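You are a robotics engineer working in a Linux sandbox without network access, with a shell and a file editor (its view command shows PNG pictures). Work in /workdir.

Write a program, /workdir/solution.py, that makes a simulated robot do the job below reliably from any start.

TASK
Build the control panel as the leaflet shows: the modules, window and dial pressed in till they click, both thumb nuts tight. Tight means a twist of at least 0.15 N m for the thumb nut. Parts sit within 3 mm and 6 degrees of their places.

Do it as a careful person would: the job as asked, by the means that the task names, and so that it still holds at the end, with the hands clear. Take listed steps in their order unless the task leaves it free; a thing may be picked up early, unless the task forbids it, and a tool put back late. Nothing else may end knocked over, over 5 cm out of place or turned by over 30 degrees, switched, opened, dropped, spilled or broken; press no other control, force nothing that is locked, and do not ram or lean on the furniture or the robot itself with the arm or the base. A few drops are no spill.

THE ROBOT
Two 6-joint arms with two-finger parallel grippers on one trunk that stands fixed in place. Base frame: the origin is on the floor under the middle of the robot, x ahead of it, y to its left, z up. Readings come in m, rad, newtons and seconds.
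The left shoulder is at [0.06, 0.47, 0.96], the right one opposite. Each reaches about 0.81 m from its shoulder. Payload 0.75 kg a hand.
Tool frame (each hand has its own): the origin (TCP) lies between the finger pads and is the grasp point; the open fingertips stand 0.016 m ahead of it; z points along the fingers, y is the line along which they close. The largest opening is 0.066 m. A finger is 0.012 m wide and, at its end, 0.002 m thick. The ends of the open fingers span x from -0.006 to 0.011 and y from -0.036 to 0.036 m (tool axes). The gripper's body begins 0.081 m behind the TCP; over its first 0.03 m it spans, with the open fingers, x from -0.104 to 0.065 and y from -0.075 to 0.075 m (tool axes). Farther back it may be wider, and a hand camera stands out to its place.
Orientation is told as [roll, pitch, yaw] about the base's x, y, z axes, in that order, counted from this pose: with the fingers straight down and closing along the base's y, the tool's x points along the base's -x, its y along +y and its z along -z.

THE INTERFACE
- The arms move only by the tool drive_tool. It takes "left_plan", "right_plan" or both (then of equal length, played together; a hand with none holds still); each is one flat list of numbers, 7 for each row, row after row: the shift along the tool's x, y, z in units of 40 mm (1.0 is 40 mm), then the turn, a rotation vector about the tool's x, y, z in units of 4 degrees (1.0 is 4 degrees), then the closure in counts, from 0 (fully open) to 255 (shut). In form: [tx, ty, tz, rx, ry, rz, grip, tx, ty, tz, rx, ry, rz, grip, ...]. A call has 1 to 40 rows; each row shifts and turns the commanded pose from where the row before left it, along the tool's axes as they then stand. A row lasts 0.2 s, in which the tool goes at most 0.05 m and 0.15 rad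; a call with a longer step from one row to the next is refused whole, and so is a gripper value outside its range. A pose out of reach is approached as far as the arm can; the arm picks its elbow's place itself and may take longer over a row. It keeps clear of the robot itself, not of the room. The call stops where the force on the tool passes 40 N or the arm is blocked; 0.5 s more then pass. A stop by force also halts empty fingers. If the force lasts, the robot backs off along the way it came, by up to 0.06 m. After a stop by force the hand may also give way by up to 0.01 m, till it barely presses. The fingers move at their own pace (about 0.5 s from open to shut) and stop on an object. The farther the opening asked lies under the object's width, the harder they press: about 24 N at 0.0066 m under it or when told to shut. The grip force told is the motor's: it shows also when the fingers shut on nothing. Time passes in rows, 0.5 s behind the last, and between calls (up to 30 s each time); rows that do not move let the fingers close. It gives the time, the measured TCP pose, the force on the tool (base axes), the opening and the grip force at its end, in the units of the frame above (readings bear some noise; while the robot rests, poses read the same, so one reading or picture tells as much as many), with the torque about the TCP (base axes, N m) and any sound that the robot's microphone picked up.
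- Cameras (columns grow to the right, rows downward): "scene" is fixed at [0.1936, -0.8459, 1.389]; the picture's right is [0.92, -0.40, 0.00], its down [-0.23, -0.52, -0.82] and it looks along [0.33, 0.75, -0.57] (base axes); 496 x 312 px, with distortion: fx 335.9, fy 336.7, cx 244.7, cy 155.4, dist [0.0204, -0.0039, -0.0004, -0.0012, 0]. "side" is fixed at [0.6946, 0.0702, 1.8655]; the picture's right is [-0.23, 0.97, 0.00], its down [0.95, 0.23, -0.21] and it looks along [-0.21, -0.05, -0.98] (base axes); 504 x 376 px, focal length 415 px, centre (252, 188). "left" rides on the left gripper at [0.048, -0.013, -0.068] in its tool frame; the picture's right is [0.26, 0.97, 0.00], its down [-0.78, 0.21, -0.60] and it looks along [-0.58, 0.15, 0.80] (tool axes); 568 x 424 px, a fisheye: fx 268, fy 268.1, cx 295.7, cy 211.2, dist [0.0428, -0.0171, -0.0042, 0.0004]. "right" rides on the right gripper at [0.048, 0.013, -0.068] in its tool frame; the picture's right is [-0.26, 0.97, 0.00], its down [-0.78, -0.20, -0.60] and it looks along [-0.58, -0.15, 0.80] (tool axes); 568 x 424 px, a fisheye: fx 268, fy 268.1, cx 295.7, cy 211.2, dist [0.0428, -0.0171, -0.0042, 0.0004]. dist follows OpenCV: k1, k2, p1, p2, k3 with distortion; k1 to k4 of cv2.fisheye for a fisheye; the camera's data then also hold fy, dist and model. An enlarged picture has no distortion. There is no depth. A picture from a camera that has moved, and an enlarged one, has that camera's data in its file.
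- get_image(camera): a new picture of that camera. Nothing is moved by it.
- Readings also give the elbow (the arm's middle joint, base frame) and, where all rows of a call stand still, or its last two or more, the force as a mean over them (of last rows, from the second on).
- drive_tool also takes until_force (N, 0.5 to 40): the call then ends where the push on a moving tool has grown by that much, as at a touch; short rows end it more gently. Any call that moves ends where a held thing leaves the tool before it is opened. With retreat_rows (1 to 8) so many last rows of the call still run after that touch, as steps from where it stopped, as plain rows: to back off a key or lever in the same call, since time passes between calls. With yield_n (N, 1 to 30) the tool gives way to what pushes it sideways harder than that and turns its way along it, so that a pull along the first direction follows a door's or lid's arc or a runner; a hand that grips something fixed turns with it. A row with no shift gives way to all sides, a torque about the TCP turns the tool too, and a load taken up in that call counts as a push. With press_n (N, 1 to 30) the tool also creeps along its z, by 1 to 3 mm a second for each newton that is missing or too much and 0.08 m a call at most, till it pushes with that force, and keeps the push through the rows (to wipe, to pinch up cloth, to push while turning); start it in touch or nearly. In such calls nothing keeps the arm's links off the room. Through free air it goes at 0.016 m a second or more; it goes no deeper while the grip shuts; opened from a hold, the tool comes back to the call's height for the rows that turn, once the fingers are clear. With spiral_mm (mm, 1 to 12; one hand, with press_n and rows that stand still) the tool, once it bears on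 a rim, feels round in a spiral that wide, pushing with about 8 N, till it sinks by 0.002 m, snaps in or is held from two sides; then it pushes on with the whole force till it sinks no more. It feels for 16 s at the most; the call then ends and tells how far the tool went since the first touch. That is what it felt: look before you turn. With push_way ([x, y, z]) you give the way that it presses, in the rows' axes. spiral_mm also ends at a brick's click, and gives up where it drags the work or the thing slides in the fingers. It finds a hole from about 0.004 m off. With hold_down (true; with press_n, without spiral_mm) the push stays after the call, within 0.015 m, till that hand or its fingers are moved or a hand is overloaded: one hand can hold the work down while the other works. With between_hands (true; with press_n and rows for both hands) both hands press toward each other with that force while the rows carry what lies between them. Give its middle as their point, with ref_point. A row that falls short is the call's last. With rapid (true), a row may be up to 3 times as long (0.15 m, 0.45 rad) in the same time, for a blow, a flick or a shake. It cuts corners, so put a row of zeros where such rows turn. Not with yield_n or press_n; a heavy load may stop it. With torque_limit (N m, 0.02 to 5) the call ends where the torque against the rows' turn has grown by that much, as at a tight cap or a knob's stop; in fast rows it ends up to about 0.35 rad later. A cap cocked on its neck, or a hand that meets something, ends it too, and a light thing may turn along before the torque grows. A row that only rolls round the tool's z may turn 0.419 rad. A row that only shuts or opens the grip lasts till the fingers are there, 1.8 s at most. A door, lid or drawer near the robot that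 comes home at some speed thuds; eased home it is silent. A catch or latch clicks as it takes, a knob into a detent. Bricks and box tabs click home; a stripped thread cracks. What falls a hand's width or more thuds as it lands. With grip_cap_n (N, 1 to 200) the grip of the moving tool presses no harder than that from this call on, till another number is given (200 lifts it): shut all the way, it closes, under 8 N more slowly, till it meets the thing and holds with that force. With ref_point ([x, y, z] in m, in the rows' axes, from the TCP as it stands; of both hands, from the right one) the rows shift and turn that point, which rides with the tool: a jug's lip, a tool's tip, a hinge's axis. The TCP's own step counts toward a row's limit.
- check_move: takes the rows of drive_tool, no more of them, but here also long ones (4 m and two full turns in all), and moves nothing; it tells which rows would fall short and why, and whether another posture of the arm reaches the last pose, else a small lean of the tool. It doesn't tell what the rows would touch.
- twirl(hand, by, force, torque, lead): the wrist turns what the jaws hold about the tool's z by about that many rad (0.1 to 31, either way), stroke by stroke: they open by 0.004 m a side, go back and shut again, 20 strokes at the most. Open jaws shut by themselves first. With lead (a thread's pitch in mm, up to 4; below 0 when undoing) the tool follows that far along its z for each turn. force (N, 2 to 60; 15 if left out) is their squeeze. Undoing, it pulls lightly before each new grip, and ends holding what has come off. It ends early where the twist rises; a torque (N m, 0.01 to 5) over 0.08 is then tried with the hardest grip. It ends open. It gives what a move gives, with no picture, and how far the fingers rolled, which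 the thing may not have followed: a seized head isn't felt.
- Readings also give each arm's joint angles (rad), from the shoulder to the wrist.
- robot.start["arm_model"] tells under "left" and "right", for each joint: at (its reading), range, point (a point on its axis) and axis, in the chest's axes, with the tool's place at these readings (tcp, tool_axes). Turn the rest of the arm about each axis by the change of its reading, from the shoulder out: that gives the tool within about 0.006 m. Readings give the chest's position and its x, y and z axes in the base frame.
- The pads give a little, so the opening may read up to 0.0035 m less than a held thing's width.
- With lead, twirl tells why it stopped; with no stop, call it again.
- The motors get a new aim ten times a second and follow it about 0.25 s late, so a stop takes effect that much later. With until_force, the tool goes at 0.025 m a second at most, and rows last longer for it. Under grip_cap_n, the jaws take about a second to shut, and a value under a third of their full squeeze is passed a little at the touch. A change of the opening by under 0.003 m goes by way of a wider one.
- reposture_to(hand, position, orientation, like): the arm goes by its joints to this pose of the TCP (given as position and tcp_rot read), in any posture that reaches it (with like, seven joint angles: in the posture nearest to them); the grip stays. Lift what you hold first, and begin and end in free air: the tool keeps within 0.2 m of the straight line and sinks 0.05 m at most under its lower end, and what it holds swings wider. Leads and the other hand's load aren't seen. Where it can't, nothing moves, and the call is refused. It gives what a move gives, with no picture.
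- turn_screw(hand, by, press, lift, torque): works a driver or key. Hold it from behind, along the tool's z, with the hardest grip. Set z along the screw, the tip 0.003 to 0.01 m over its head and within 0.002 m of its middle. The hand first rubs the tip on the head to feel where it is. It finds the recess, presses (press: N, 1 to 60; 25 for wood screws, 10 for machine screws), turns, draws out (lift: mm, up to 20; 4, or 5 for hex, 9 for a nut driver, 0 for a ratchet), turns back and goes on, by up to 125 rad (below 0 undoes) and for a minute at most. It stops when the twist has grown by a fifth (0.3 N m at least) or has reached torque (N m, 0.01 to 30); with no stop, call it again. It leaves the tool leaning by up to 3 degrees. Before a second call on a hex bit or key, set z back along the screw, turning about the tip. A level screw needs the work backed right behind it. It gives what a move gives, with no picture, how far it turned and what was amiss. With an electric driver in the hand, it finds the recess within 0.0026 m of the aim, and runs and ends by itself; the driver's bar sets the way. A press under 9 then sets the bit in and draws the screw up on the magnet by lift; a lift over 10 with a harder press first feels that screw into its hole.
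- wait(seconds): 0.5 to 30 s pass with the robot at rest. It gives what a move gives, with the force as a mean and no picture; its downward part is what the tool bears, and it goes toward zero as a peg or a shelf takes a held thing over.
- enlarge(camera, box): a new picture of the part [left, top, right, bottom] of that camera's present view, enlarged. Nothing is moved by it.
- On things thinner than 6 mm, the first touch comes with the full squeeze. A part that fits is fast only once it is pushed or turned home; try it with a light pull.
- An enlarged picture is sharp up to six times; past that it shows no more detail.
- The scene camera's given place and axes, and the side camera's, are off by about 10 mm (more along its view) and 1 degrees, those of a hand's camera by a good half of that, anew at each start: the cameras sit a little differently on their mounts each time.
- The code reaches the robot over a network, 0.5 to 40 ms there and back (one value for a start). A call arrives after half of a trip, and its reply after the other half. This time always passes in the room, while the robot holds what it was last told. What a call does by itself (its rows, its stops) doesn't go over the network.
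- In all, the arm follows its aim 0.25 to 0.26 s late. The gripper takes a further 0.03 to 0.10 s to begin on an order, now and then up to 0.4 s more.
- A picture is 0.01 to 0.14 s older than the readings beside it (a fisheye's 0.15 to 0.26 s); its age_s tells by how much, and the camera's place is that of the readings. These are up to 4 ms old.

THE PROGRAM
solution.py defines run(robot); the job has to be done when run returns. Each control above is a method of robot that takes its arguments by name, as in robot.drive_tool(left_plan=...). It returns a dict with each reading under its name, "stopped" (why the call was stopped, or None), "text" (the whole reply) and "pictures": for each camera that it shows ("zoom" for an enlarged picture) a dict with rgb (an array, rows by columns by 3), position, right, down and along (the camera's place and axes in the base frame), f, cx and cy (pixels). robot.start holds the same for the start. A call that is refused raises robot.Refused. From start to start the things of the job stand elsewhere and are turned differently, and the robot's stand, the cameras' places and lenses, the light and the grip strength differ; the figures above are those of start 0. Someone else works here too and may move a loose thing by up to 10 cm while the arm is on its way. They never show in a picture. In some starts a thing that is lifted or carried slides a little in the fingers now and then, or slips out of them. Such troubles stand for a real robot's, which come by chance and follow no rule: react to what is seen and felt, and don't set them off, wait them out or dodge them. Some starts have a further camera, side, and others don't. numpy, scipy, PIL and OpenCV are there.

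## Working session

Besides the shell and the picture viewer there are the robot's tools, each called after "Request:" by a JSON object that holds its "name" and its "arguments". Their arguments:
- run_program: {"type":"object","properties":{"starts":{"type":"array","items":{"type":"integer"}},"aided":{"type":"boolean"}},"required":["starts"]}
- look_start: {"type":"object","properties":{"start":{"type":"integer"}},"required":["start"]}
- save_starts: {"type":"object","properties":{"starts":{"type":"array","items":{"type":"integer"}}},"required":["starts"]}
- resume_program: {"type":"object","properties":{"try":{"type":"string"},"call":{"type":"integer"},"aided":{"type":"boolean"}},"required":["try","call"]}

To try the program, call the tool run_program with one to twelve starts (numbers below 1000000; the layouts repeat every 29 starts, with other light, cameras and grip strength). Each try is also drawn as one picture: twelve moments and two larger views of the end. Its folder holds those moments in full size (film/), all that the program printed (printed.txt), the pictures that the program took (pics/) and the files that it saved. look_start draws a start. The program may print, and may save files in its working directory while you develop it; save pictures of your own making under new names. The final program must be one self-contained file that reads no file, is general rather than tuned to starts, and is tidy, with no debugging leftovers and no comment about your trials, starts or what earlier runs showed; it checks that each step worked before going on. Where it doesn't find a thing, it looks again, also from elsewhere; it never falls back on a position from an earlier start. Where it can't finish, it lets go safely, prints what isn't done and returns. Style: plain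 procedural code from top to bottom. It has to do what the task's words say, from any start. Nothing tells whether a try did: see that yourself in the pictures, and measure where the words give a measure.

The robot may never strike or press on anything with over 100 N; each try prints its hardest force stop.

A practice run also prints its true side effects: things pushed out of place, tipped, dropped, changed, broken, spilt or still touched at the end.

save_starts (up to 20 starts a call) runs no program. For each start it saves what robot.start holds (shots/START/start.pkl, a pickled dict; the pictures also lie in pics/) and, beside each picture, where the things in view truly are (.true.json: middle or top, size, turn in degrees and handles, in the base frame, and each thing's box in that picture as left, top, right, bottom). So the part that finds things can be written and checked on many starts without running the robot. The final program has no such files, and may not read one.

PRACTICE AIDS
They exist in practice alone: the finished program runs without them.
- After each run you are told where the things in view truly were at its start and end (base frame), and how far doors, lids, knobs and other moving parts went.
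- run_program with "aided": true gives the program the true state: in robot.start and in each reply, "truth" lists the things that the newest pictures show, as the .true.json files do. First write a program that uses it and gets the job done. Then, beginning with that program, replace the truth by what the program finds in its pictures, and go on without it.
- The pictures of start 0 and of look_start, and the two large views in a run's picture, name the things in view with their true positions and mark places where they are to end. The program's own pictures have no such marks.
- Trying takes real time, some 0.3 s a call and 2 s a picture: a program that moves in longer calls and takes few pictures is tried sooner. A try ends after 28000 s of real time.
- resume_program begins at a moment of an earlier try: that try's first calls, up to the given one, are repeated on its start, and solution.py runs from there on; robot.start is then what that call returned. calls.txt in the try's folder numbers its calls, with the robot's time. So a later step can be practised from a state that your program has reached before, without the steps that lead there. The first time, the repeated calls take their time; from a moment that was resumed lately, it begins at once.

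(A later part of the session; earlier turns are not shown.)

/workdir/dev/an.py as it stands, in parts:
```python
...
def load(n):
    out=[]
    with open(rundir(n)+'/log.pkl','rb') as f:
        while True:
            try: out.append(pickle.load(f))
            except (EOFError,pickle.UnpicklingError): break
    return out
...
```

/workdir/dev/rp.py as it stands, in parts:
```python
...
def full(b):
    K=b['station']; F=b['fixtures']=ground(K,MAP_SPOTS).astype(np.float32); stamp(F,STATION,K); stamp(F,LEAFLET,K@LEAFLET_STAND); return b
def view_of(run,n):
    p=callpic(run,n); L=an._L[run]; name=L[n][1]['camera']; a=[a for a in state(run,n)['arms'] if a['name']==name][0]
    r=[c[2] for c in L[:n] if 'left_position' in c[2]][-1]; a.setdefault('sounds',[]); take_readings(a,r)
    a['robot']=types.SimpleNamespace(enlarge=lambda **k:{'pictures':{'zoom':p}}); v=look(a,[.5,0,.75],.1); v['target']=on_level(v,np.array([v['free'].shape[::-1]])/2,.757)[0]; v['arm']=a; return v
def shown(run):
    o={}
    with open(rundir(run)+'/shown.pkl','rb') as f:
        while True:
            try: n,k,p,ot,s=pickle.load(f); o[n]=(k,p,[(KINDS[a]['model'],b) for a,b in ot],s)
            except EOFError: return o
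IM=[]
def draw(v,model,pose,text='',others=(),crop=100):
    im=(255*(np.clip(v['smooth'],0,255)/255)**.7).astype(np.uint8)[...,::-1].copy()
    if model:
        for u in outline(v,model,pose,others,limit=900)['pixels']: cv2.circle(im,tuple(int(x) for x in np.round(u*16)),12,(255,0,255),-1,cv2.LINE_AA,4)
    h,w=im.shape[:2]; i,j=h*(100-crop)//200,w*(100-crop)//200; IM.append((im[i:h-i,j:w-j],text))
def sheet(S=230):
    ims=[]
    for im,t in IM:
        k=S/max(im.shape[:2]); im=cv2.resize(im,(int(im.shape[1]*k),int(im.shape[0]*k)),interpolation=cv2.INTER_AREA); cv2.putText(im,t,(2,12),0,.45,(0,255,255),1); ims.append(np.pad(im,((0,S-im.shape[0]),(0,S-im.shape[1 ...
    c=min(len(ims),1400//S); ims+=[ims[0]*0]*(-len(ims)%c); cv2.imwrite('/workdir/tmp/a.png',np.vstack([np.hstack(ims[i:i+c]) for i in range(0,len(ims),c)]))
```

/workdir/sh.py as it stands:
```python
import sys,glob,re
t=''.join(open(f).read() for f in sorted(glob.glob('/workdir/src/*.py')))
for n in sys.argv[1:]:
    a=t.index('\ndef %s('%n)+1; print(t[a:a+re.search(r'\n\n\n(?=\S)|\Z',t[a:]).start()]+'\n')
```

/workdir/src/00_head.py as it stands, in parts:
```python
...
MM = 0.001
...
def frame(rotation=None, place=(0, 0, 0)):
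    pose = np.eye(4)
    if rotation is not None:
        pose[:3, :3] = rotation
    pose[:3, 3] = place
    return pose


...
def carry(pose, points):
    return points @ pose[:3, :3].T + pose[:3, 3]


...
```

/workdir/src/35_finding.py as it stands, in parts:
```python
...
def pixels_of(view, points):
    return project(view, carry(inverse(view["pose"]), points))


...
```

Request:
{"name": "run_program", "arguments": {"starts": [61,69,58,83]}}

```text
start 61: the program ran to its end; ended at 621 s after 692 calls; force stops 0; side effects: none; picture: runs/033_start61/film.png
truly, at the start (base frame, m): panel housing middle [0.527, 0.202, 0.771], turned -90.0 degrees; circuit board middle [0.392, 0.206, 0.767], turned -90.0 degrees; grey push button middle [0.313, 0.589, 0.764], turned -159.0 degrees; grey push button middle [0.306, 0.548, 0.764], turned -28.0 degrees; grey push button middle [0.31, 0.372, 0.764], turned 176.0 degrees; grey push button middle [0.55, 0.624, 0.764], turned -59.0 degrees; green push button middle [0.606, 0.376, 0.764], turned -121.0 degrees; red push button middle [0.334, 0.509, 0.764], turned -179.0 degrees; light ring middle [0.575, 0.539, 0.754], turned -87.0 degrees; fascia middle [0.494, -0.046, 0.764], turned 0.0 degrees; display module middle [0.429, 0.621, 0.758], turned 82.0 degrees; selector switch middle [0.398, 0.525, 0.767], turned 101.0 degrees; relay middle [0.617, 0.201, 0.757], turned 49.0 degrees; relay middle [0.545, 0.435, 0.757], turned -136.0 degrees; coding plug middle [0.454, 0.402, 0.757], turned 165.0 degrees; buzzer middle [0.311, 0.416, 0.756], turned 149.0 degrees
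truly, at the end (base frame, m): panel housing middle [0.527, 0.202, 0.771], turned -90.0 degrees; circuit board middle [0.392, 0.206, 0.767], turned -90.0 degrees; grey push button middle [0.313, 0.589, 0.764], turned -159.0 degrees; grey push button middle [0.306, 0.548, 0.764], turned -28.0 degrees; grey push button middle [0.31, 0.372, 0.764], turned 176.0 degrees; grey push button middle [0.55, 0.624, 0.764], turned -59.0 degrees; green push button middle [0.606, 0.376, 0.764], turned -121.0 degrees; red push button middle [0.334, 0.509, 0.764], turned -179.0 degrees; light ring middle [0.575, 0.539, 0.754], turned -87.0 degrees; fascia middle [0.494, -0.046, 0.764], turned 0.0 degrees; display module middle [0.429, 0.621, 0.758], turned 82.0 degrees; selector switch middle [0.398, 0.525, 0.767], turned 101.0 degrees; relay middle [0.617, 0.201, 0.757], turned 49.0 degrees; relay middle [0.545, 0.435, 0.757], turned -136.0 degrees; coding plug middle [0.454, 0.402, 0.757], turned 165.0 degrees; buzzer middle [0.311, 0.416, 0.756], turned 149.0 degrees

start 69: the program ran to its end; ended at 611 s after 692 calls; force stops 0; side effects: none; picture: runs/033_start69/film.png
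truly, at the start (base frame, m): panel housing middle [0.536, -0.01, 0.771], turned -93.0 degrees; circuit board middle [0.401, 0.002, 0.767], turned -93.0 degrees; grey push button middle [0.639, 0.19, 0.764], turned -85.0 degrees; grey push button middle [0.631, 0.305, 0.764], turned 93.0 degrees; grey push button middle [0.473, 0.425, 0.764], turned -47.0 degrees; grey push button middle [0.63, 0.068, 0.764], turned 100.0 degrees; green push button middle [0.546, 0.165, 0.764], turned -30.0 degrees; red push button middle [0.34, 0.282, 0.764], turned 142.0 degrees; light ring middle [0.656, 0.355, 0.754], turned -49.0 degrees; fascia middle [0.489, -0.256, 0.764], turned -3.0 degrees; display module middle [0.554, 0.449, 0.756], turned -48.0 degrees; selector switch middle [0.417, 0.306, 0.767], turned 2.0 degrees; relay middle [0.585, 0.371, 0.757], turned -14.0 degrees; relay middle [0.33, 0.114, 0.757], turned 67.0 degrees; coding plug middle [0.515, 0.325, 0.757], turned 126.0 degrees; buzzer middle [0.386, 0.429, 0.756], turned 136.0 degrees
truly, at the end (base frame, m): panel housing middle [0.536, -0.01, 0.771], turned -93.0 degrees; circuit board middle [0.401, 0.002, 0.767], turned -93.0 degrees; grey push button middle [0.639, 0.19, 0.764], turned -85.0 degrees; grey push button middle [0.631, 0.305, 0.764], turned 93.0 degrees; grey push button middle [0.473, 0.425, 0.764], turned -47.0 degrees; grey push button middle [0.63, 0.068, 0.764], turned 100.0 degrees; green push button middle [0.546, 0.165, 0.764], turned -30.0 degrees; red push button middle [0.34, 0.282, 0.764], turned 142.0 degrees; light ring middle [0.656, 0.355, 0.754], turned -49.0 degrees; fascia middle [0.489, -0.256, 0.764], turned -3.0 degrees; display module middle [0.554, 0.449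, 0.756], turned -48.0 degrees; selector switch middle [0.417, 0.306, 0.767], turned 2.0 degrees; relay middle [0.585, 0.371, 0.757], turned -14.0 degrees; relay middle [0.33, 0.114, 0.757], turned 67.0 degrees; coding plug middle [0.515, 0.325, 0.757], turned 126.0 degrees; buzzer middle [0.386, 0.429, 0.756], turned 136.0 degrees

start 58: the program ran to its end; ended at 600 s after 692 calls; force stops 0; side effects: none; picture: runs/033_start58/film.png
truly, at the start (base frame, m): panel housing middle [0.563, -0.037, 0.771], turned -90.0 degrees; circuit board middle [0.428, -0.032, 0.767], turned -90.0 degrees; grey push button middle [0.626, 0.17, 0.764], turned -28.0 degrees; grey push button middle [0.544, 0.382, 0.764], turned 131.0 degrees; grey push button middle [0.455, 0.277, 0.764], turned 24.0 degrees; grey push button middle [0.357, -0.049, 0.764], turned 39.0 degrees; green push button middle [0.662, 0.247, 0.764], turned -108.0 degrees; red push button middle [0.516, 0.326, 0.764], turned -27.0 degrees; light ring middle [0.507, 0.437, 0.745], turned -107.0 degrees; fascia middle [0.529, -0.285, 0.764], turned 0.0 degrees; display module middle [0.373, 0.17, 0.758], turned -44.0 degrees; selector switch middle [0.516, 0.201, 0.767], turned -139.0 degrees; relay middle [0.59, 0.329, 0.757], turned -56.0 degrees; relay middle [0.645, 0.345, 0.757], turned 70.0 degrees; coding plug middle [0.554, 0.434, 0.749], turned -11.0 degrees; buzzer middle [0.41, 0.406, 0.756], turned 9.0 degrees
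truly, at the end (base frame, m): panel housing middle [0.563, -0.037, 0.771], turned -90.0 degrees; circuit board middle [0.428, -0.032, 0.767], turned -90.0 degrees; grey push button middle [0.626, 0.17, 0.764], turned -28.0 degrees; grey push button middle [0.544, 0.382, 0.764], turned 131.0 degrees; grey push button middle [0.455, 0.277, 0.764], turned 24.0 degrees; grey push button middle [0.357, -0.049, 0.764], turned 39.0 degrees; green push button middle [0.662, 0.247, 0.764], turned -108.0 degrees; red push button middle [0.516, 0.326, 0.764], turned -27.0 degrees; light ring middle [0.507, 0.437, 0.745], turned -107.0 degrees; fascia middle [0.529, -0.285, 0.764], turned 0.0 degrees; display module middle [0.373, 0.17, 0.758], turned -44.0 degrees; selector switch middle [0.516, 0.201, 0.767], turned -139.0 degrees; relay middle [0.59, 0.329, 0.757], turned -56.0 degrees; relay middle [0.645, 0.345, 0.757], turned 70.0 degrees; coding plug middle [0.554, 0.434, 0.749], turned -11.0 degrees; buzzer middle [0.41, 0.406, 0.756], turned 9.0 degrees

start 83: the program ran to its end; ended at 597 s after 692 calls; force stops 0; side effects: none; picture: runs/033_start83/film.png
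truly, at the start (base frame, m): panel housing middle [0.54, 0.017, 0.771], turned -86.0 degrees; circuit board middle [0.405, 0.013, 0.767], turned -86.0 degrees; grey push button middle [0.597, 0.262, 0.764], turned 166.0 degrees; grey push button middle [0.309, 0.165, 0.764], turned 151.0 degrees; grey push button middle [0.608, 0.179, 0.764], turned 130.0 degrees; grey push button middle [0.317, 0.341, 0.764], turned 163.0 degrees; green push button middle [0.62, 0.063, 0.764], turned -116.0 degrees; red push button middle [0.559, 0.196, 0.764], turned -146.0 degrees; light ring middle [0.443, 0.442, 0.754], turned 17.0 degrees; fascia middle [0.704, -0.33, 0.761], turned -136.0 degrees; display module middle [0.402, 0.384, 0.758], turned 10.0 degrees; selector switch middle [0.377, 0.311, 0.767], turned 12.0 degrees; relay middle [0.397, 0.213, 0.757], turned -161.0 degrees; relay middle [0.401, 0.48, 0.747], turned -1.0 degrees; coding plug middle [0.322, 0.203, 0.757], turned 177.0 degrees; buzzer middle [0.515, 0.362, 0.756], turned 12.0 degrees
truly, at the end (base frame, m): panel housing middle [0.54, 0.017, 0.771], turned -86.0 degrees; circuit board middle [0.405, 0.013, 0.767], turned -86.0 degrees; grey push button middle [0.597, 0.262, 0.764], turned 166.0 degrees; grey push button middle [0.309, 0.165, 0.764], turned 151.0 degrees; grey push button middle [0.608, 0.179, 0.764], turned 130.0 degrees; grey push button middle [0.317, 0.341, 0.764], turned 163.0 degrees; green push button middle [0.62, 0.063, 0.764], turned -116.0 degrees; red push button middle [0.559, 0.196, 0.764], turned -146.0 degrees; light ring middle [0.443, 0.442, 0.754], turned 17.0 degrees; fascia middle [0.704, -0.33, 0.761], turned -136.0 degrees; display module middle [0.402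, 0.384, 0.758], turned 10.0 degrees; selector switch middle [0.377, 0.311, 0.767], turned 12.0 degrees; relay middle [0.397, 0.213, 0.757], turned -161.0 degrees; relay middle [0.401, 0.48, 0.747], turned -1.0 degrees; coding plug middle [0.322, 0.203, 0.757], turned 177.0 degrees; buzzer middle [0.515, 0.362, 0.756], turned 12.0 degrees
```

```bash
cd /workdir; cat > tmp/n1.py <<'E'
import pickle,glob,numpy as np,cv2
np.set_printoptions(precision=1,suppress=True,linewidth=220)
D=[dict(o,start=d[-12:-10]) for d in sorted(glob.glob('runs/033_*/sysid.pkl')) for o in pickle.load(open(d,'rb'))]
if __name__=='__main__':
  print('sync jump',np.std([(o['S'][1]['pose']-o['S'][0]['pose'])[:3,3]*1e3 for o in D],0),np.mean([(o['S'][1]['pose']-o['S'][0]['pose'])[:3,3]*1e3 for o in D],0),np.mean([o['S'][1]['t']-o['S'][0]['t'] for o in D]))
  im=np.full((1200,1560,3),255,np.uint8)
  for row,o in enumerate([D[i] for i in (1,5,22,26,53)]):
    S=o['S'][14:]; c=np.array([s['c'] for s in S]); q=np.array([s['q'] for s in S]); m=q.mean(0); c=(c-m)*1e3; q=(q-m)*1e3
    for j in range(6):
        k=[9,3.5,3.5,8,6,7][j]; x0=130+260*j-k*c[:,j].mean(); y0=120+240*row
        cv2.line(im,(int(x0-100),y0+100),(int(x0+100),y0-100),(210,210,210))
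        P=np.c_[x0+k*c[:,j],y0-k*q[:,j]].astype(int)
        for a,b in zip(P,P[1:]): cv2.line(im,tuple(a),tuple(b),(0,0,255) if b[0]>a[0] else (255,0,0),1,cv2.LINE_AA); cv2.circle(im,tuple(b),2,(0,0,0),-1)
    cv2.putText(im,'%s %s %.2f'%(o['start'],o['arm'],o['r']),(0,20+240*row),0,.5,(0,0,0))
  cv2.imwrite('tmp/a.png',im)
E
python3 tmp/n1.py
```

```text
sync jump [0.6 0.6 0.7] [0.3 0.  0. ] 0.7339285714285761
```

View /workdir/tmp/a.png

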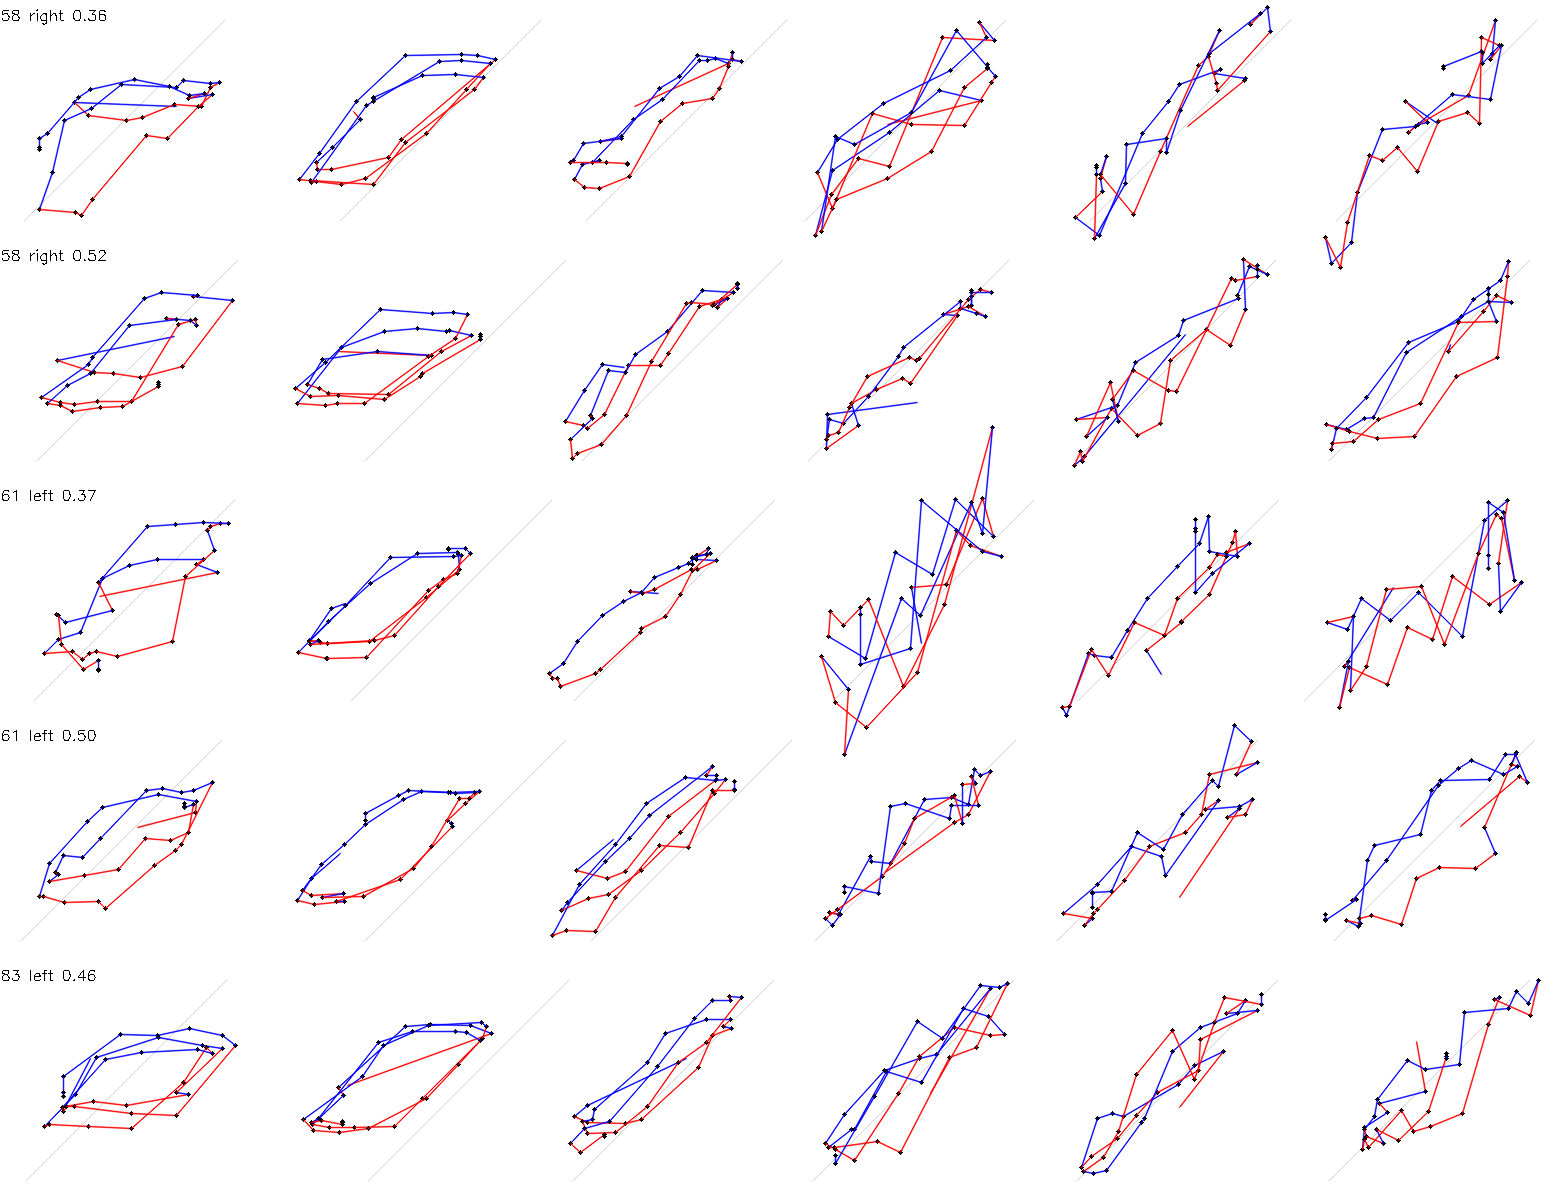

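```bash
cd /workdir; cat > tmp/n2.py <<'E'
from n1 import *
g=lambda k,a,b:np.array([(o['S'][b][k]-o['S'][a][k])*1e3 for o in D])
print('rest1',g('q',-3,-2).std(0),'rest2',g('q',-2,-1).std(0),'enc',g('enc',-3,-2).std(0),g('enc',-2,-1).std(0))
print('cart',g('pose',-3,-2)[:,:3,3].std(0),g('pose',-2,-1)[:,:3,3].std(0))
for o in D[::4]:
    S=o['S']; u=np.array([np.cos(o['az']),np.sin(o['az']),0]); B=np.array([u,[-u[1],u[0],0],[0,0,1]])
    d=np.array([(s['pose']-S[1]['pose'])[:3,3]@B.T*1e3 for s in S[2:14]])
    print(o['start'],o['arm'][0],'%.2f'%o['r'],'rad',d[:,0],'tan',d[::2,1],'dz',np.diff(d[:,2]))
o=D[22]
for s in o['S'][15:27]: print((s['c']-o['S'][15]['c'])[[0,3,5]]*1e3,(s['q']-o['S'][15]['c'])[[0,3,5]]*1e3,(s['enc']-o['S'][15]['c'])[[0,3,5]]*1e3,(o['J'].T@s['F'])[[0,3,5]]*100)
print(o['S'][15]['q'])
E
python3 tmp/n2.py
```

```text
rest1 [0.6 0.9 1.4 1.6 2.4 1.5] rest2 [0.5 0.8 1.3 1.1 1.2 1.2] enc [0.8 0.8 1.2 1.3 2.1 0.8] [0.7 0.8 1.1 0.7 0.5 0. ]
cart [0.3 0.3 0.3] [0.2 0.3 0.3]
58 r 0.32 rad [0.7 1.4 1.9 3.1 3.7 4.6 4.9 4.6 4.9 5.  5.3 5.3] tan [0.  0.  0.1 0.3 0.1 0.4] dz [-1.7 -0.4 -1.  -1.4 -1.3 -1.4 -1.8 -0.9 -1.5 -0.9 -2. ]
58 r 0.48 rad [0.5 1.1 1.8 2.3 2.8 3.2 3.9 4.1 4.3 4.5 4.6 3.8] tan [ 0.  -0.1  0.3  0.3  0.2  0.6] dz [-0.2 -1.6  0.  -0.8 -1.9 -0.1 -2.5 -1.  -1.4 -1.5 -1.5]
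58 l 0.37 rad [0.  1.3 1.8 2.6 3.1 3.5 4.3 4.3 4.6 4.9 5.1 5. ] tan [0.  0.2 0.3 0.2 0.1 0.2] dz [-0.3 -0.2 -0.9 -1.6 -1.7 -1.  -2.7 -0.8 -1.9 -0.6 -2.9]
58 l 0.53 rad [0.3 0.9 1.  1.6 2.6 2.9 3.7 3.6 4.3 4.  4.4 4.5] tan [-0.   0.   0.2 -0.1 -0.1 -0.1] dz [-0.5 -2.2 -0.9  0.  -1.1 -0.5 -1.3 -0.7 -2.5 -0.7 -1.8]
61 r 0.41 rad [-0.3  0.6  1.5  2.   2.6  3.1  3.2  3.3  3.8  3.6  3.9  4.1] tan [0.1 0.1 0.3 0.3 0.3 0.1] dz [-1.2 -2.3 -1.7 -0.2 -0.2 -1.5 -0.5 -2.1 -1.4 -1.7 -1.1]
61 r 0.54 rad [0.1 0.6 1.  1.1 1.8 2.1 2.6 3.  3.7 2.9 3.  3.3] tan [-0.1  0.2  0.1  0.   0.2  0.1] dz [-0.1 -2.  -1.6 -0.5 -1.3 -1.8 -1.1 -0.6 -1.9 -1.6 -1.2]
61 l 0.43 rad [0.5 1.1 1.7 2.1 3.1 3.2 4.2 4.6 4.2 4.6 4.8 5.2] tan [0.  0.4 1.  1.  1.4 1.1] dz [-0.5 -1.6 -1.5  0.  -1.3 -0.7 -1.9 -1.1 -1.8 -1.3 -1.7]
69 r 0.34 rad [0.6 1.3 2.3 2.9 3.1 5.  6.1 6.  6.6 6.5 6.5 6.4] tan [0.3 0.1 0.6 1.6 1.7 1.9] dz [-2.  -1.1 -0.7 -1.2 -0.6 -0.9 -1.6 -1.8 -0.5 -1.7 -1.6]
69 r 0.48 rad [-0.1  0.2  1.1  1.9  2.   3.2  3.6  3.3  3.9  3.6  4.3  4.2] tan [-0.1 -0.1 -0.2 -0.2 -0.2 -0.5] dz [-0.5 -1.5 -1.  -0.8 -0.4 -1.2 -3.  -0.7 -1.7 -2.1 -0.6]
69 l 0.37 rad [0.8 1.4 2.4 2.5 3.4 3.9 4.1 4.5 4.7 4.6 4.3 5. ] tan [0.  0.6 0.6 0.5 0.7 0.8] dz [-0.1 -1.5 -1.8 -0.3 -1.5 -1.6 -1.5 -1.4 -1.3 -1.6 -1.2]
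69 l 0.50 rad [0.4 0.7 0.7 1.4 2.  2.2 2.9 3.8 3.5 4.1 4.4 4.9] tan [-0.3 -0.4 -0.6 -0.8 -0.8 -0.9] dz [-1.5 -1.  -1.4 -0.5 -1.4 -1.4 -1.4 -1.2 -1.9 -0.9 -0.1]
83 r 0.40 rad [0.1 0.8 1.3 2.1 2.6 3.1 2.8 3.3 4.  4.4 4.5 4.5] tan [ 0.   0.  -0.1  0.1  0.3  0.4] dz [-0.7 -2.1 -1.4 -0.7 -1.3 -2.  -0.5 -1.  -1.2 -1.7 -1.8]
83 r 0.53 rad [0.  0.3 1.6 2.1 2.6 3.  3.2 3.6 3.9 3.4 3.6 2.6] tan [0.2 0.2 0.6 0.5 0.5 0.6] dz [-0.6 -0.5 -0.2 -0.8 -1.4 -2.3 -0.5 -1.7 -1.4 -2.2 -1.6]
83 l 0.44 rad [0.6 0.9 1.3 2.  2.6 3.2 3.5 3.4 3.5 2.9 2.9 3.2] tan [-0.3 -0.2  0.  -0.3 -0.1 -0.1] dz [-1.2 -1.4 -0.8 -1.  -0.6 -1.8 -0.7 -1.9 -1.6 -1.2 -2.2]
[0. 0. 0.] [-6.2  4.3 -0.9] [-4.4  0.1  4.6] [-7.4  7.7  9.9]
[-2.4  4.4  0.7] [-5.3  4.7 -0.2] [-4.4  2.1  2.6] [4.1 6.4 5.3]
[-1.6  8.9 -0.6] [-4.8 15.4 -6.7] [-4.4 14.1 -6.4] [19.4  7.7  5.5]
[-6.7 10.3  0.8] [-4.8 10.7 -1.1] [-4.4 12.1 -2.4] [ 3.1 -5.2 -6.6]
[-9.9  5.6  6.2] [-5.4 15.3 -3.5] [-4.4 12.1 -0.4] [57.4  6.6 -3.2]
[-12.9   2.7   9. ] [-6.9  6.   4.6] [-6.4  5.1  6.6] [20.6  3.7 -0.9]
[-15.3  -2.1  12.6] [-12.9   8.7   3. ] [-11.4   7.1   4.6] [58.8 16.8  4.4]
[-17.7  -5.8  15.6] [-13.7  -4.5  12. ] [-13.4  -2.9  11.6] [-19.6  -6.5  -3.9]
[-19.3 -10.4  20.8] [-15.2  -1.9   8. ] [-15.4  -2.9  11.6] [18.3 -3.5 -6.8]
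[-16.2 -10.1  25.3] [-15.    1.3  11.2] [-15.4   0.1  11.6] [60.7  1.4 -9.8]
[-15.   -8.5  22.3] [-15.9  -0.5   7. ] [-15.4  -2.9  11.6] [ 6.5  2.  -0.7]
[-14.3  -5.4  22. ] [-15.3   2.9  13.9] [-15.4   3.1  13.6] [0.4 8.8 9. ]
[ 0.5  0.2  2.1  0.   0.4 -0.1]
```

```bash
cd /workdir; cat src/30_vision.py; python3 sh.py recognise; cat dev/rp.py
```

```text
# ---------------------------------------------------------------- fitting shapes to pictures

def project(view, points):
    """Pixels of points that are given in the camera's frame."""
    return points[..., :2] / np.maximum(points[..., 2:], 1e-3) * view["f"] + view["centre"]


def on_level(view, pixels, height):
    """Where the rays through the pixels meet the level at that height."""
    rays = np.c_[(pixels - view["centre"]) / view["f"], np.ones(len(pixels))] @ view["pose"][:3, :3].T
    eye = view["pose"][:3, 3]
    return eye + rays * ((height - eye[2]) / np.minimum(rays[:, 2:], -1e-3))


def sample(image, pixels):
    pixels = pixels.astype(np.float32)
    return cv2.remap(image, pixels[..., 0], pixels[..., 1], cv2.INTER_LINEAR, borderMode=cv2.BORDER_REPLICATE)


def in_sight(view, pixels):
    """Which pixels lie in the picture and not on the hand's own fingers."""
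    height, width = view["free"].shape
    column, row = np.round(pixels).astype(int).T
    inside = (column > 2) & (column < width - 3) & (row > 2) & (row < height - 3)
    return inside & view["free"][np.clip(row, 0, height - 1), np.clip(column, 0, width - 1)]


def outline(view, model, pose, others=(), limit=600, clip=True):
    """The model's visible edge points, their normals in the picture, their shades and weights."""
    to_camera = inverse(view["pose"]) @ pose
    eye = inverse(to_camera)[:3, 3]
    edges = model["edges"]
    points, keep = edge_points(edges, eye)
    seen = carry(to_camera, points)
    keep &= seen[:, 2] > 0.02
    if clip:
        keep &= in_sight(view, project(view, seen))
    index = np.flatnonzero(keep)
    if len(index) > limit:
        index = index[np.linspace(0, len(index) - 1, limit).astype(int)]
    index = index[~hidden(model, points[index], eye)]
    for other_model, other_pose in others:
        over = inverse(other_pose) @ pose
        index = index[~hidden(other_model, carry(over, points[index]), carry(over, eye))]
    edges, seen = edges[index], seen[index]
    pixels = project(view, seen)
    along = unit(project(view, seen + 1e-4 * edges[:, 3:6] @ to_camera[:3, :3].T) - pixels)
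    outward = project(view, seen + 1e-4 * edges[:, 6:9] @ to_camera[:3, :3].T) - pixels
    normals = along[:, ::-1] * [1, -1]
    normals[(normals * outward).sum(1) < 0] *= -1
    return {"index": index, "points": points[index], "pixels": pixels, "normals": normals,
            "shade": edges[:, 13], "weight": edges[:, 14]}


def edge_candidates(view, line, reach):
    """The edges in the picture along each normal: their offsets in pixels and strengths from 0 to 1."""
    steps = np.arange(-reach - 2, reach + 3)
    normals = line["normals"]
    spots = line["pixels"][:, None] + steps[:, None] * normals[:, None]
    aside = 1.6 * normals[:, None, ::-1] * [1, -1]
    profile = sum(sample(view["smooth"], spots + k * aside) for k in (-1, 0, 1)) / 3
    slope = (profile[:, 2:] - profile[:, :-2]) / 2
    size = np.sqrt((slope ** 2).mean(2))
    size[slope.sum(2) * line["shade"][:, None] > 0] *= 0.1
    before, here, after = size[:, :-2], size[:, 1:-1], size[:, 2:]
    floor = view["noise"] + 0.012 * profile[:, 2:-2].mean(2)
    peak = (here > before) & (here >= after) & (here > floor)
    offsets = steps[2:-2] + np.clip(0.5 * (after - before) / (2 * here - before - after + 1e-6), -0.5, 0.5)
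    strength = np.where(peak, (here - floor) / (here + 1.5 * floor), 0)
    best = np.argsort(-strength, axis=1)[:, :6]
    return np.take_along_axis(offsets, best, 1), np.take_along_axis(strength, best, 1)


def edge_motion(view, line, pose):
    """How far the pose has moved the outline along its normals, and the derivative by a step."""
    arms = line["points"] @ pose[:3, :3].T
    seen = carry(inverse(view["pose"]), arms + pose[:3, 3])
    normals = line["normals"]
    moved = ((project(view, seen) - line["pixels"]) * normals).sum(1)
    slope = np.c_[normals, -(normals * seen[:, :2]).sum(1) / seen[:, 2]] * (view["f"] / seen[:, 2:])
    slope = slope @ view["pose"][:3, :3].T
    return moved, np.c_[slope, np.cross(arms, slope)]


def fit(view, model, pose, doubt, others=(), reach=12):
    """Draws the model onto the edges of the picture, held to the given pose as its doubt says.

    Gives the pose, the information that the picture adds, and the share of the outline that lies on an edge.
    """
    stiffness, prior = np.linalg.inv(doubt), pose
    for reach, widths in ((reach, np.geomspace(reach / 2, 1.6, 8)), (5, (2.0, 1.5, 1.2, 1.0, 1.0))):
        line = outline(view, model, pose, others)
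        if len(line["points"]) < 16:
            return {"pose": pose, "information": np.zeros((6, 6)), "share": 0.0}
        offsets, strength = edge_candidates(view, line, int(reach))
        for width in widths:
            moved, slope = edge_motion(view, line, pose)
            misses = offsets - moved[:, None]
            votes = strength * np.exp(-0.5 * (misses / width) ** 2)
            total = votes.sum(1)
            weights = line["weight"] / (total + 0.15) * min(1.0, 60 / len(total)) / (0.6 * width) ** 2
            information = slope.T @ (slope * (weights * total)[:, None])
            pull = slope.T @ (weights * (votes * misses).sum(1)) + stiffness @ difference(prior, pose)
            pose = nudged(pose, np.linalg.solve(information + stiffness, pull))
    found = (np.minimum(3 * strength, 1) * np.exp(-0.5 * (misses / 1.5) ** 2)).max(1)
    return {"pose": pose, "information": information, "share": np.average(found, weights=line["weight"])}


def directions(image, noise):
    """The direction of the edge at each pixel as a doubled angle, weighted by its clearness."""
    dx, dy = (cv2.Sobel(image, cv2.CV_32F, *order, scale=1 / 8) for order in ((1, 0), (0, 1)))
    xx, yy, xy, light = (v @ np.full(3, 1 / 3, np.float32) for v in (dx * dx, dy * dy, dx * dy, image))
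    doubled = np.dstack([xx - yy, 2 * xy]) / (xx + yy + (noise + 0.03 * light) ** 2)[..., None]
    return cv2.GaussianBlur(doubled, (0, 0), 0.7)


def direction_map(view, shrink):
    if shrink not in view["maps"]:
        image = cv2.resize(view["smooth"], None, fx=1 / shrink, fy=1 / shrink, interpolation=cv2.INTER_AREA)
        free = cv2.resize(view["free"].astype(np.float32), image.shape[1::-1], interpolation=cv2.INTER_AREA)
        view["maps"][shrink] = directions(image, view["noise"]) * free[..., None]
    return view["maps"][shrink]


def slide(view, model, pose, radius, shrink, others=()):
    """Slides the model's outline up to radius pixels over the picture; gives the best score and pose."""
    line = outline(view, model, pose, others, limit=260)
    if len(line["index"]) < 12:
        return -1.0, pose
    span = int(np.ceil(radius / shrink))
    padded = np.pad(direction_map(view, shrink), ((span + 1,) * 2, (span + 1,) * 2, (0, 0)))
    nx, ny = line["normals"].T
    wanted = (np.c_[nx * nx - ny * ny, 2 * nx * ny] * line["weight"][:, None]).astype(np.float32)
    column, row = (np.round((line["pixels"] + 0.5) / shrink - 0.5).astype(int) + 1).T
    windows = np.lib.stride_tricks.sliding_window_view(padded, (2 * span + 1,) * 2, axis=(0, 1))
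    scores = np.tensordot(wanted, windows[row, column], 2) / line["weight"].sum()
    steps = np.arange(-span, span + 1)
    scores -= 0.04 * (steps[:, None] ** 2 + steps ** 2) / span ** 2
    i, j = np.unravel_index(np.argmax(scores), scores.shape)
    middle = line["pixels"].mean(0) - view["centre"]
    rays = unit(np.array([[*middle, view["f"]], [*(middle + shrink * steps[[j, i]]), view["f"]]]))
    depth = carry(inverse(view["pose"]) @ pose, line["points"]).mean(0)
    return float(scores[i, j]), shifted(pose, view["pose"][:3, :3] @ (rays[1] - rays[0]) * np.linalg.norm(depth))


def seek(view, model, pose, shift, angle, others=(), tilt=2.0):
    """Fits a large model that may be shift mm from the pose in any direction, and turned by angle degrees."""
    sight = pose[:3, 3] - view["pose"][:3, 3]
    radius = shift * MM * view["f"] / np.linalg.norm(sight)
    guesses = [nudged(pose, np.r_[depth * MM * unit(sight), yaw * DEG * Z])
               for depth in np.linspace(-0.7, 0.7, 2 * (shift // 8) + 1) * shift * (shift >= 8)
               for yaw in np.linspace(-angle, angle, 2 * int(angle / 1.5) + 1)]
    slid = sorted((slide(view, model, guess, radius, 3, others) for guess in guesses), key=lambda s: -s[0])
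    return max((fit(view, model, guess, spread(shift, [tilt, tilt, max(angle, tilt)]), others) for _, guess in slid[:3]),
               key=lambda found: found["share"])


def make_view(picture, pose):
    """Prepares an enlarged picture, taken by a camera at pose, for fitting."""
    image = picture["rgb"].astype(np.float32)
    smooth = cv2.GaussianBlur(image, (0, 0), 0.8)
    noise = 1.5 * float(np.median(np.abs(smooth[::4, 2:] - smooth[::4, :-2])))
    return {"smooth": smooth, "noise": max(noise, 0.3), "f": picture["f"], "pose": pose, "maps": {},
            "centre": np.array([picture["cx"], picture["cy"]]) - 0.5, "free": np.ones(image.shape[:2], bool)}
def recognise(view, kind, guesses, shift, others=(), doubt=spread(4, 8)):
    """The best of the guesses, each free to be shift mm off; the first is the one expected.

    Gives how convincing it is, and its pose.
    """
    model = kind["model"]
    scale = view["f"] / np.linalg.norm(carry(guesses[0], model["middle"]) - view["pose"][:3, 3])
    shrink = int(np.clip(min(model["radius"], 0.025) * scale / 18, 2, 8))
    slid = [slide(view, model, guess, shift * MM * scale, shrink, others) for guess in guesses]
    best = sorted(slid, key=lambda s: -s[0] - likeliness(s[1]))[:10]
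    doubt, results = doubt / (1 + (0.4 * MM * scale) ** 2), []
    for pose, favour in [(guesses[0], 0.02), (slid[0][1], 0.02)] + [(pose, 0) for _, pose in best]:
        found = fit(view, model, pose, doubt, others, 3 * shrink + 4)
        found = fit(view, model, found["pose"], doubt, others, 8)
        score = found["share"] * min(1.0, 0.5 + 2.5 * colour_share(view, kind, found["pose"], IN_SHADOW))
        results.append((score + favour + likeliness(found["pose"]), score, found["pose"]))
    _, score, pose = max(results, key=lambda r: r[0])
    return score, with_mark(view, pose) if model is DIAL else pose

# replay helpers: from rp import * ; view(run,n), state(run,n), draw(), sheet()
import sys; sys.path.insert(0,'/workdir/dev')
import an,glob,pickle,types
from an import callpic,rundir,load
globals().update(an.lib()); U=np.repeat([MM,DEG],3); np.set_printoptions(precision=1,suppress=True,linewidth=200)
G=fit.__globals__; G['note']=lambda *a:None; G['show']=lambda *a:None; G['U']=U
def state(run,n):
    fs=sorted(glob.glob(rundir(run)+'/state*.pkl')); f=([fs[0]]+[f for f in fs if int(f[-8:-4])<=n])[-1]; b=pickle.load(open(f,'rb'))
    b['things']=[dict(KINDS[t['name']],**t) for t in b['things']]; return b
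def full(b):
    K=b['station']; F=b['fixtures']=ground(K,MAP_SPOTS).astype(np.float32); stamp(F,STATION,K); stamp(F,LEAFLET,K@LEAFLET_STAND); return b
def view_of(run,n):
    p=callpic(run,n); L=an._L[run]; name=L[n][1]['camera']; a=[a for a in state(run,n)['arms'] if a['name']==name][0]
    r=[c[2] for c in L[:n] if 'left_position' in c[2]][-1]; a.setdefault('sounds',[]); take_readings(a,r)
    a['robot']=types.SimpleNamespace(enlarge=lambda **k:{'pictures':{'zoom':p}}); v=look(a,[.5,0,.75],.1); v['target']=on_level(v,np.array([v['free'].shape[::-1]])/2,.757)[0]; v['arm']=a; return v
def shown(run):
    o={}
    with open(rundir(run)+'/shown.pkl','rb') as f:
        while True:
            try: n,k,p,ot,s=pickle.load(f); o[n]=(k,p,[(KINDS[a]['model'],b) for a,b in ot],s)
            except EOFError: return o
IM=[]
def draw(v,model,pose,text='',others=(),crop=100):
    im=(255*(np.clip(v['smooth'],0,255)/255)**.7).astype(np.uint8)[...,::-1].copy()
    if model:
        for u in outline(v,model,pose,others,limit=900)['pixels']: cv2.circle(im,tuple(int(x) for x in np.round(u*16)),12,(255,0,255),-1,cv2.LINE_AA,4)
    h,w=im.shape[:2]; i,j=h*(100-crop)//200,w*(100-crop)//200; IM.append((im[i:h-i,j:w-j],text))
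def sheet(S=230):
    ims=[]
    for im,t in IM:
        k=S/max(im.shape[:2]); im=cv2.resize(im,(int(im.shape[1]*k),int(im.shape[0]*k)),interpolation=cv2.INTER_AREA); cv2.putText(im,t,(2,12),0,.45,(0,255,255),1); ims.append(np.pad(im,((0,S-im.shape[0]),(0,S-im.shape[1]),(0,0))))
    c=min(len(ims),1400//S); ims+=[ims[0]*0]*(-len(ims)%c); cv2.imwrite('/workdir/tmp/a.png',np.vstack([np.hstack(ims[i:i+c]) for i in range(0,len(ims),c)]))
```

```bash
cd /workdir; cat > tmp/p1.py <<'E'
import sys; sys.path.insert(0,'/workdir/dev')
from rp import *
import re
for s in (58,59,61,62,68,69,71,72,74,79,83):
    ls=open('runs/032_start%d/notes.txt'%s).read().split('\n')
    for name in ('dial',):
        k=[i for i,l in enumerate(ls) if ' try '+name in l]
        if not k: continue
        n=[int(l.split()[0]) for l in ls[:k[0]] if '  panel' in l][-1]
        v=view_of((32,s),n); sh=shown((32,s))[n]
        P=sh[1]@frame(None,np.array([-85,0,-10])*MM); u=pixels_of(v,carry(P,np.array([[0,0,.03]])))[0].astype(int)
        draw(v,None,None,str(s)); im,t=IM.pop()
        if s==58: IM.append((im,t))
        im=np.pad(im,((100,100),(100,100),(0,0))); IM.append((im[u[1]+10:u[1]+190,u[0]+10:u[0]+190],t+' %d'%v['f']))
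sheet(340)
E
python3 tmp/p1.py
```

```text
(no output)
```

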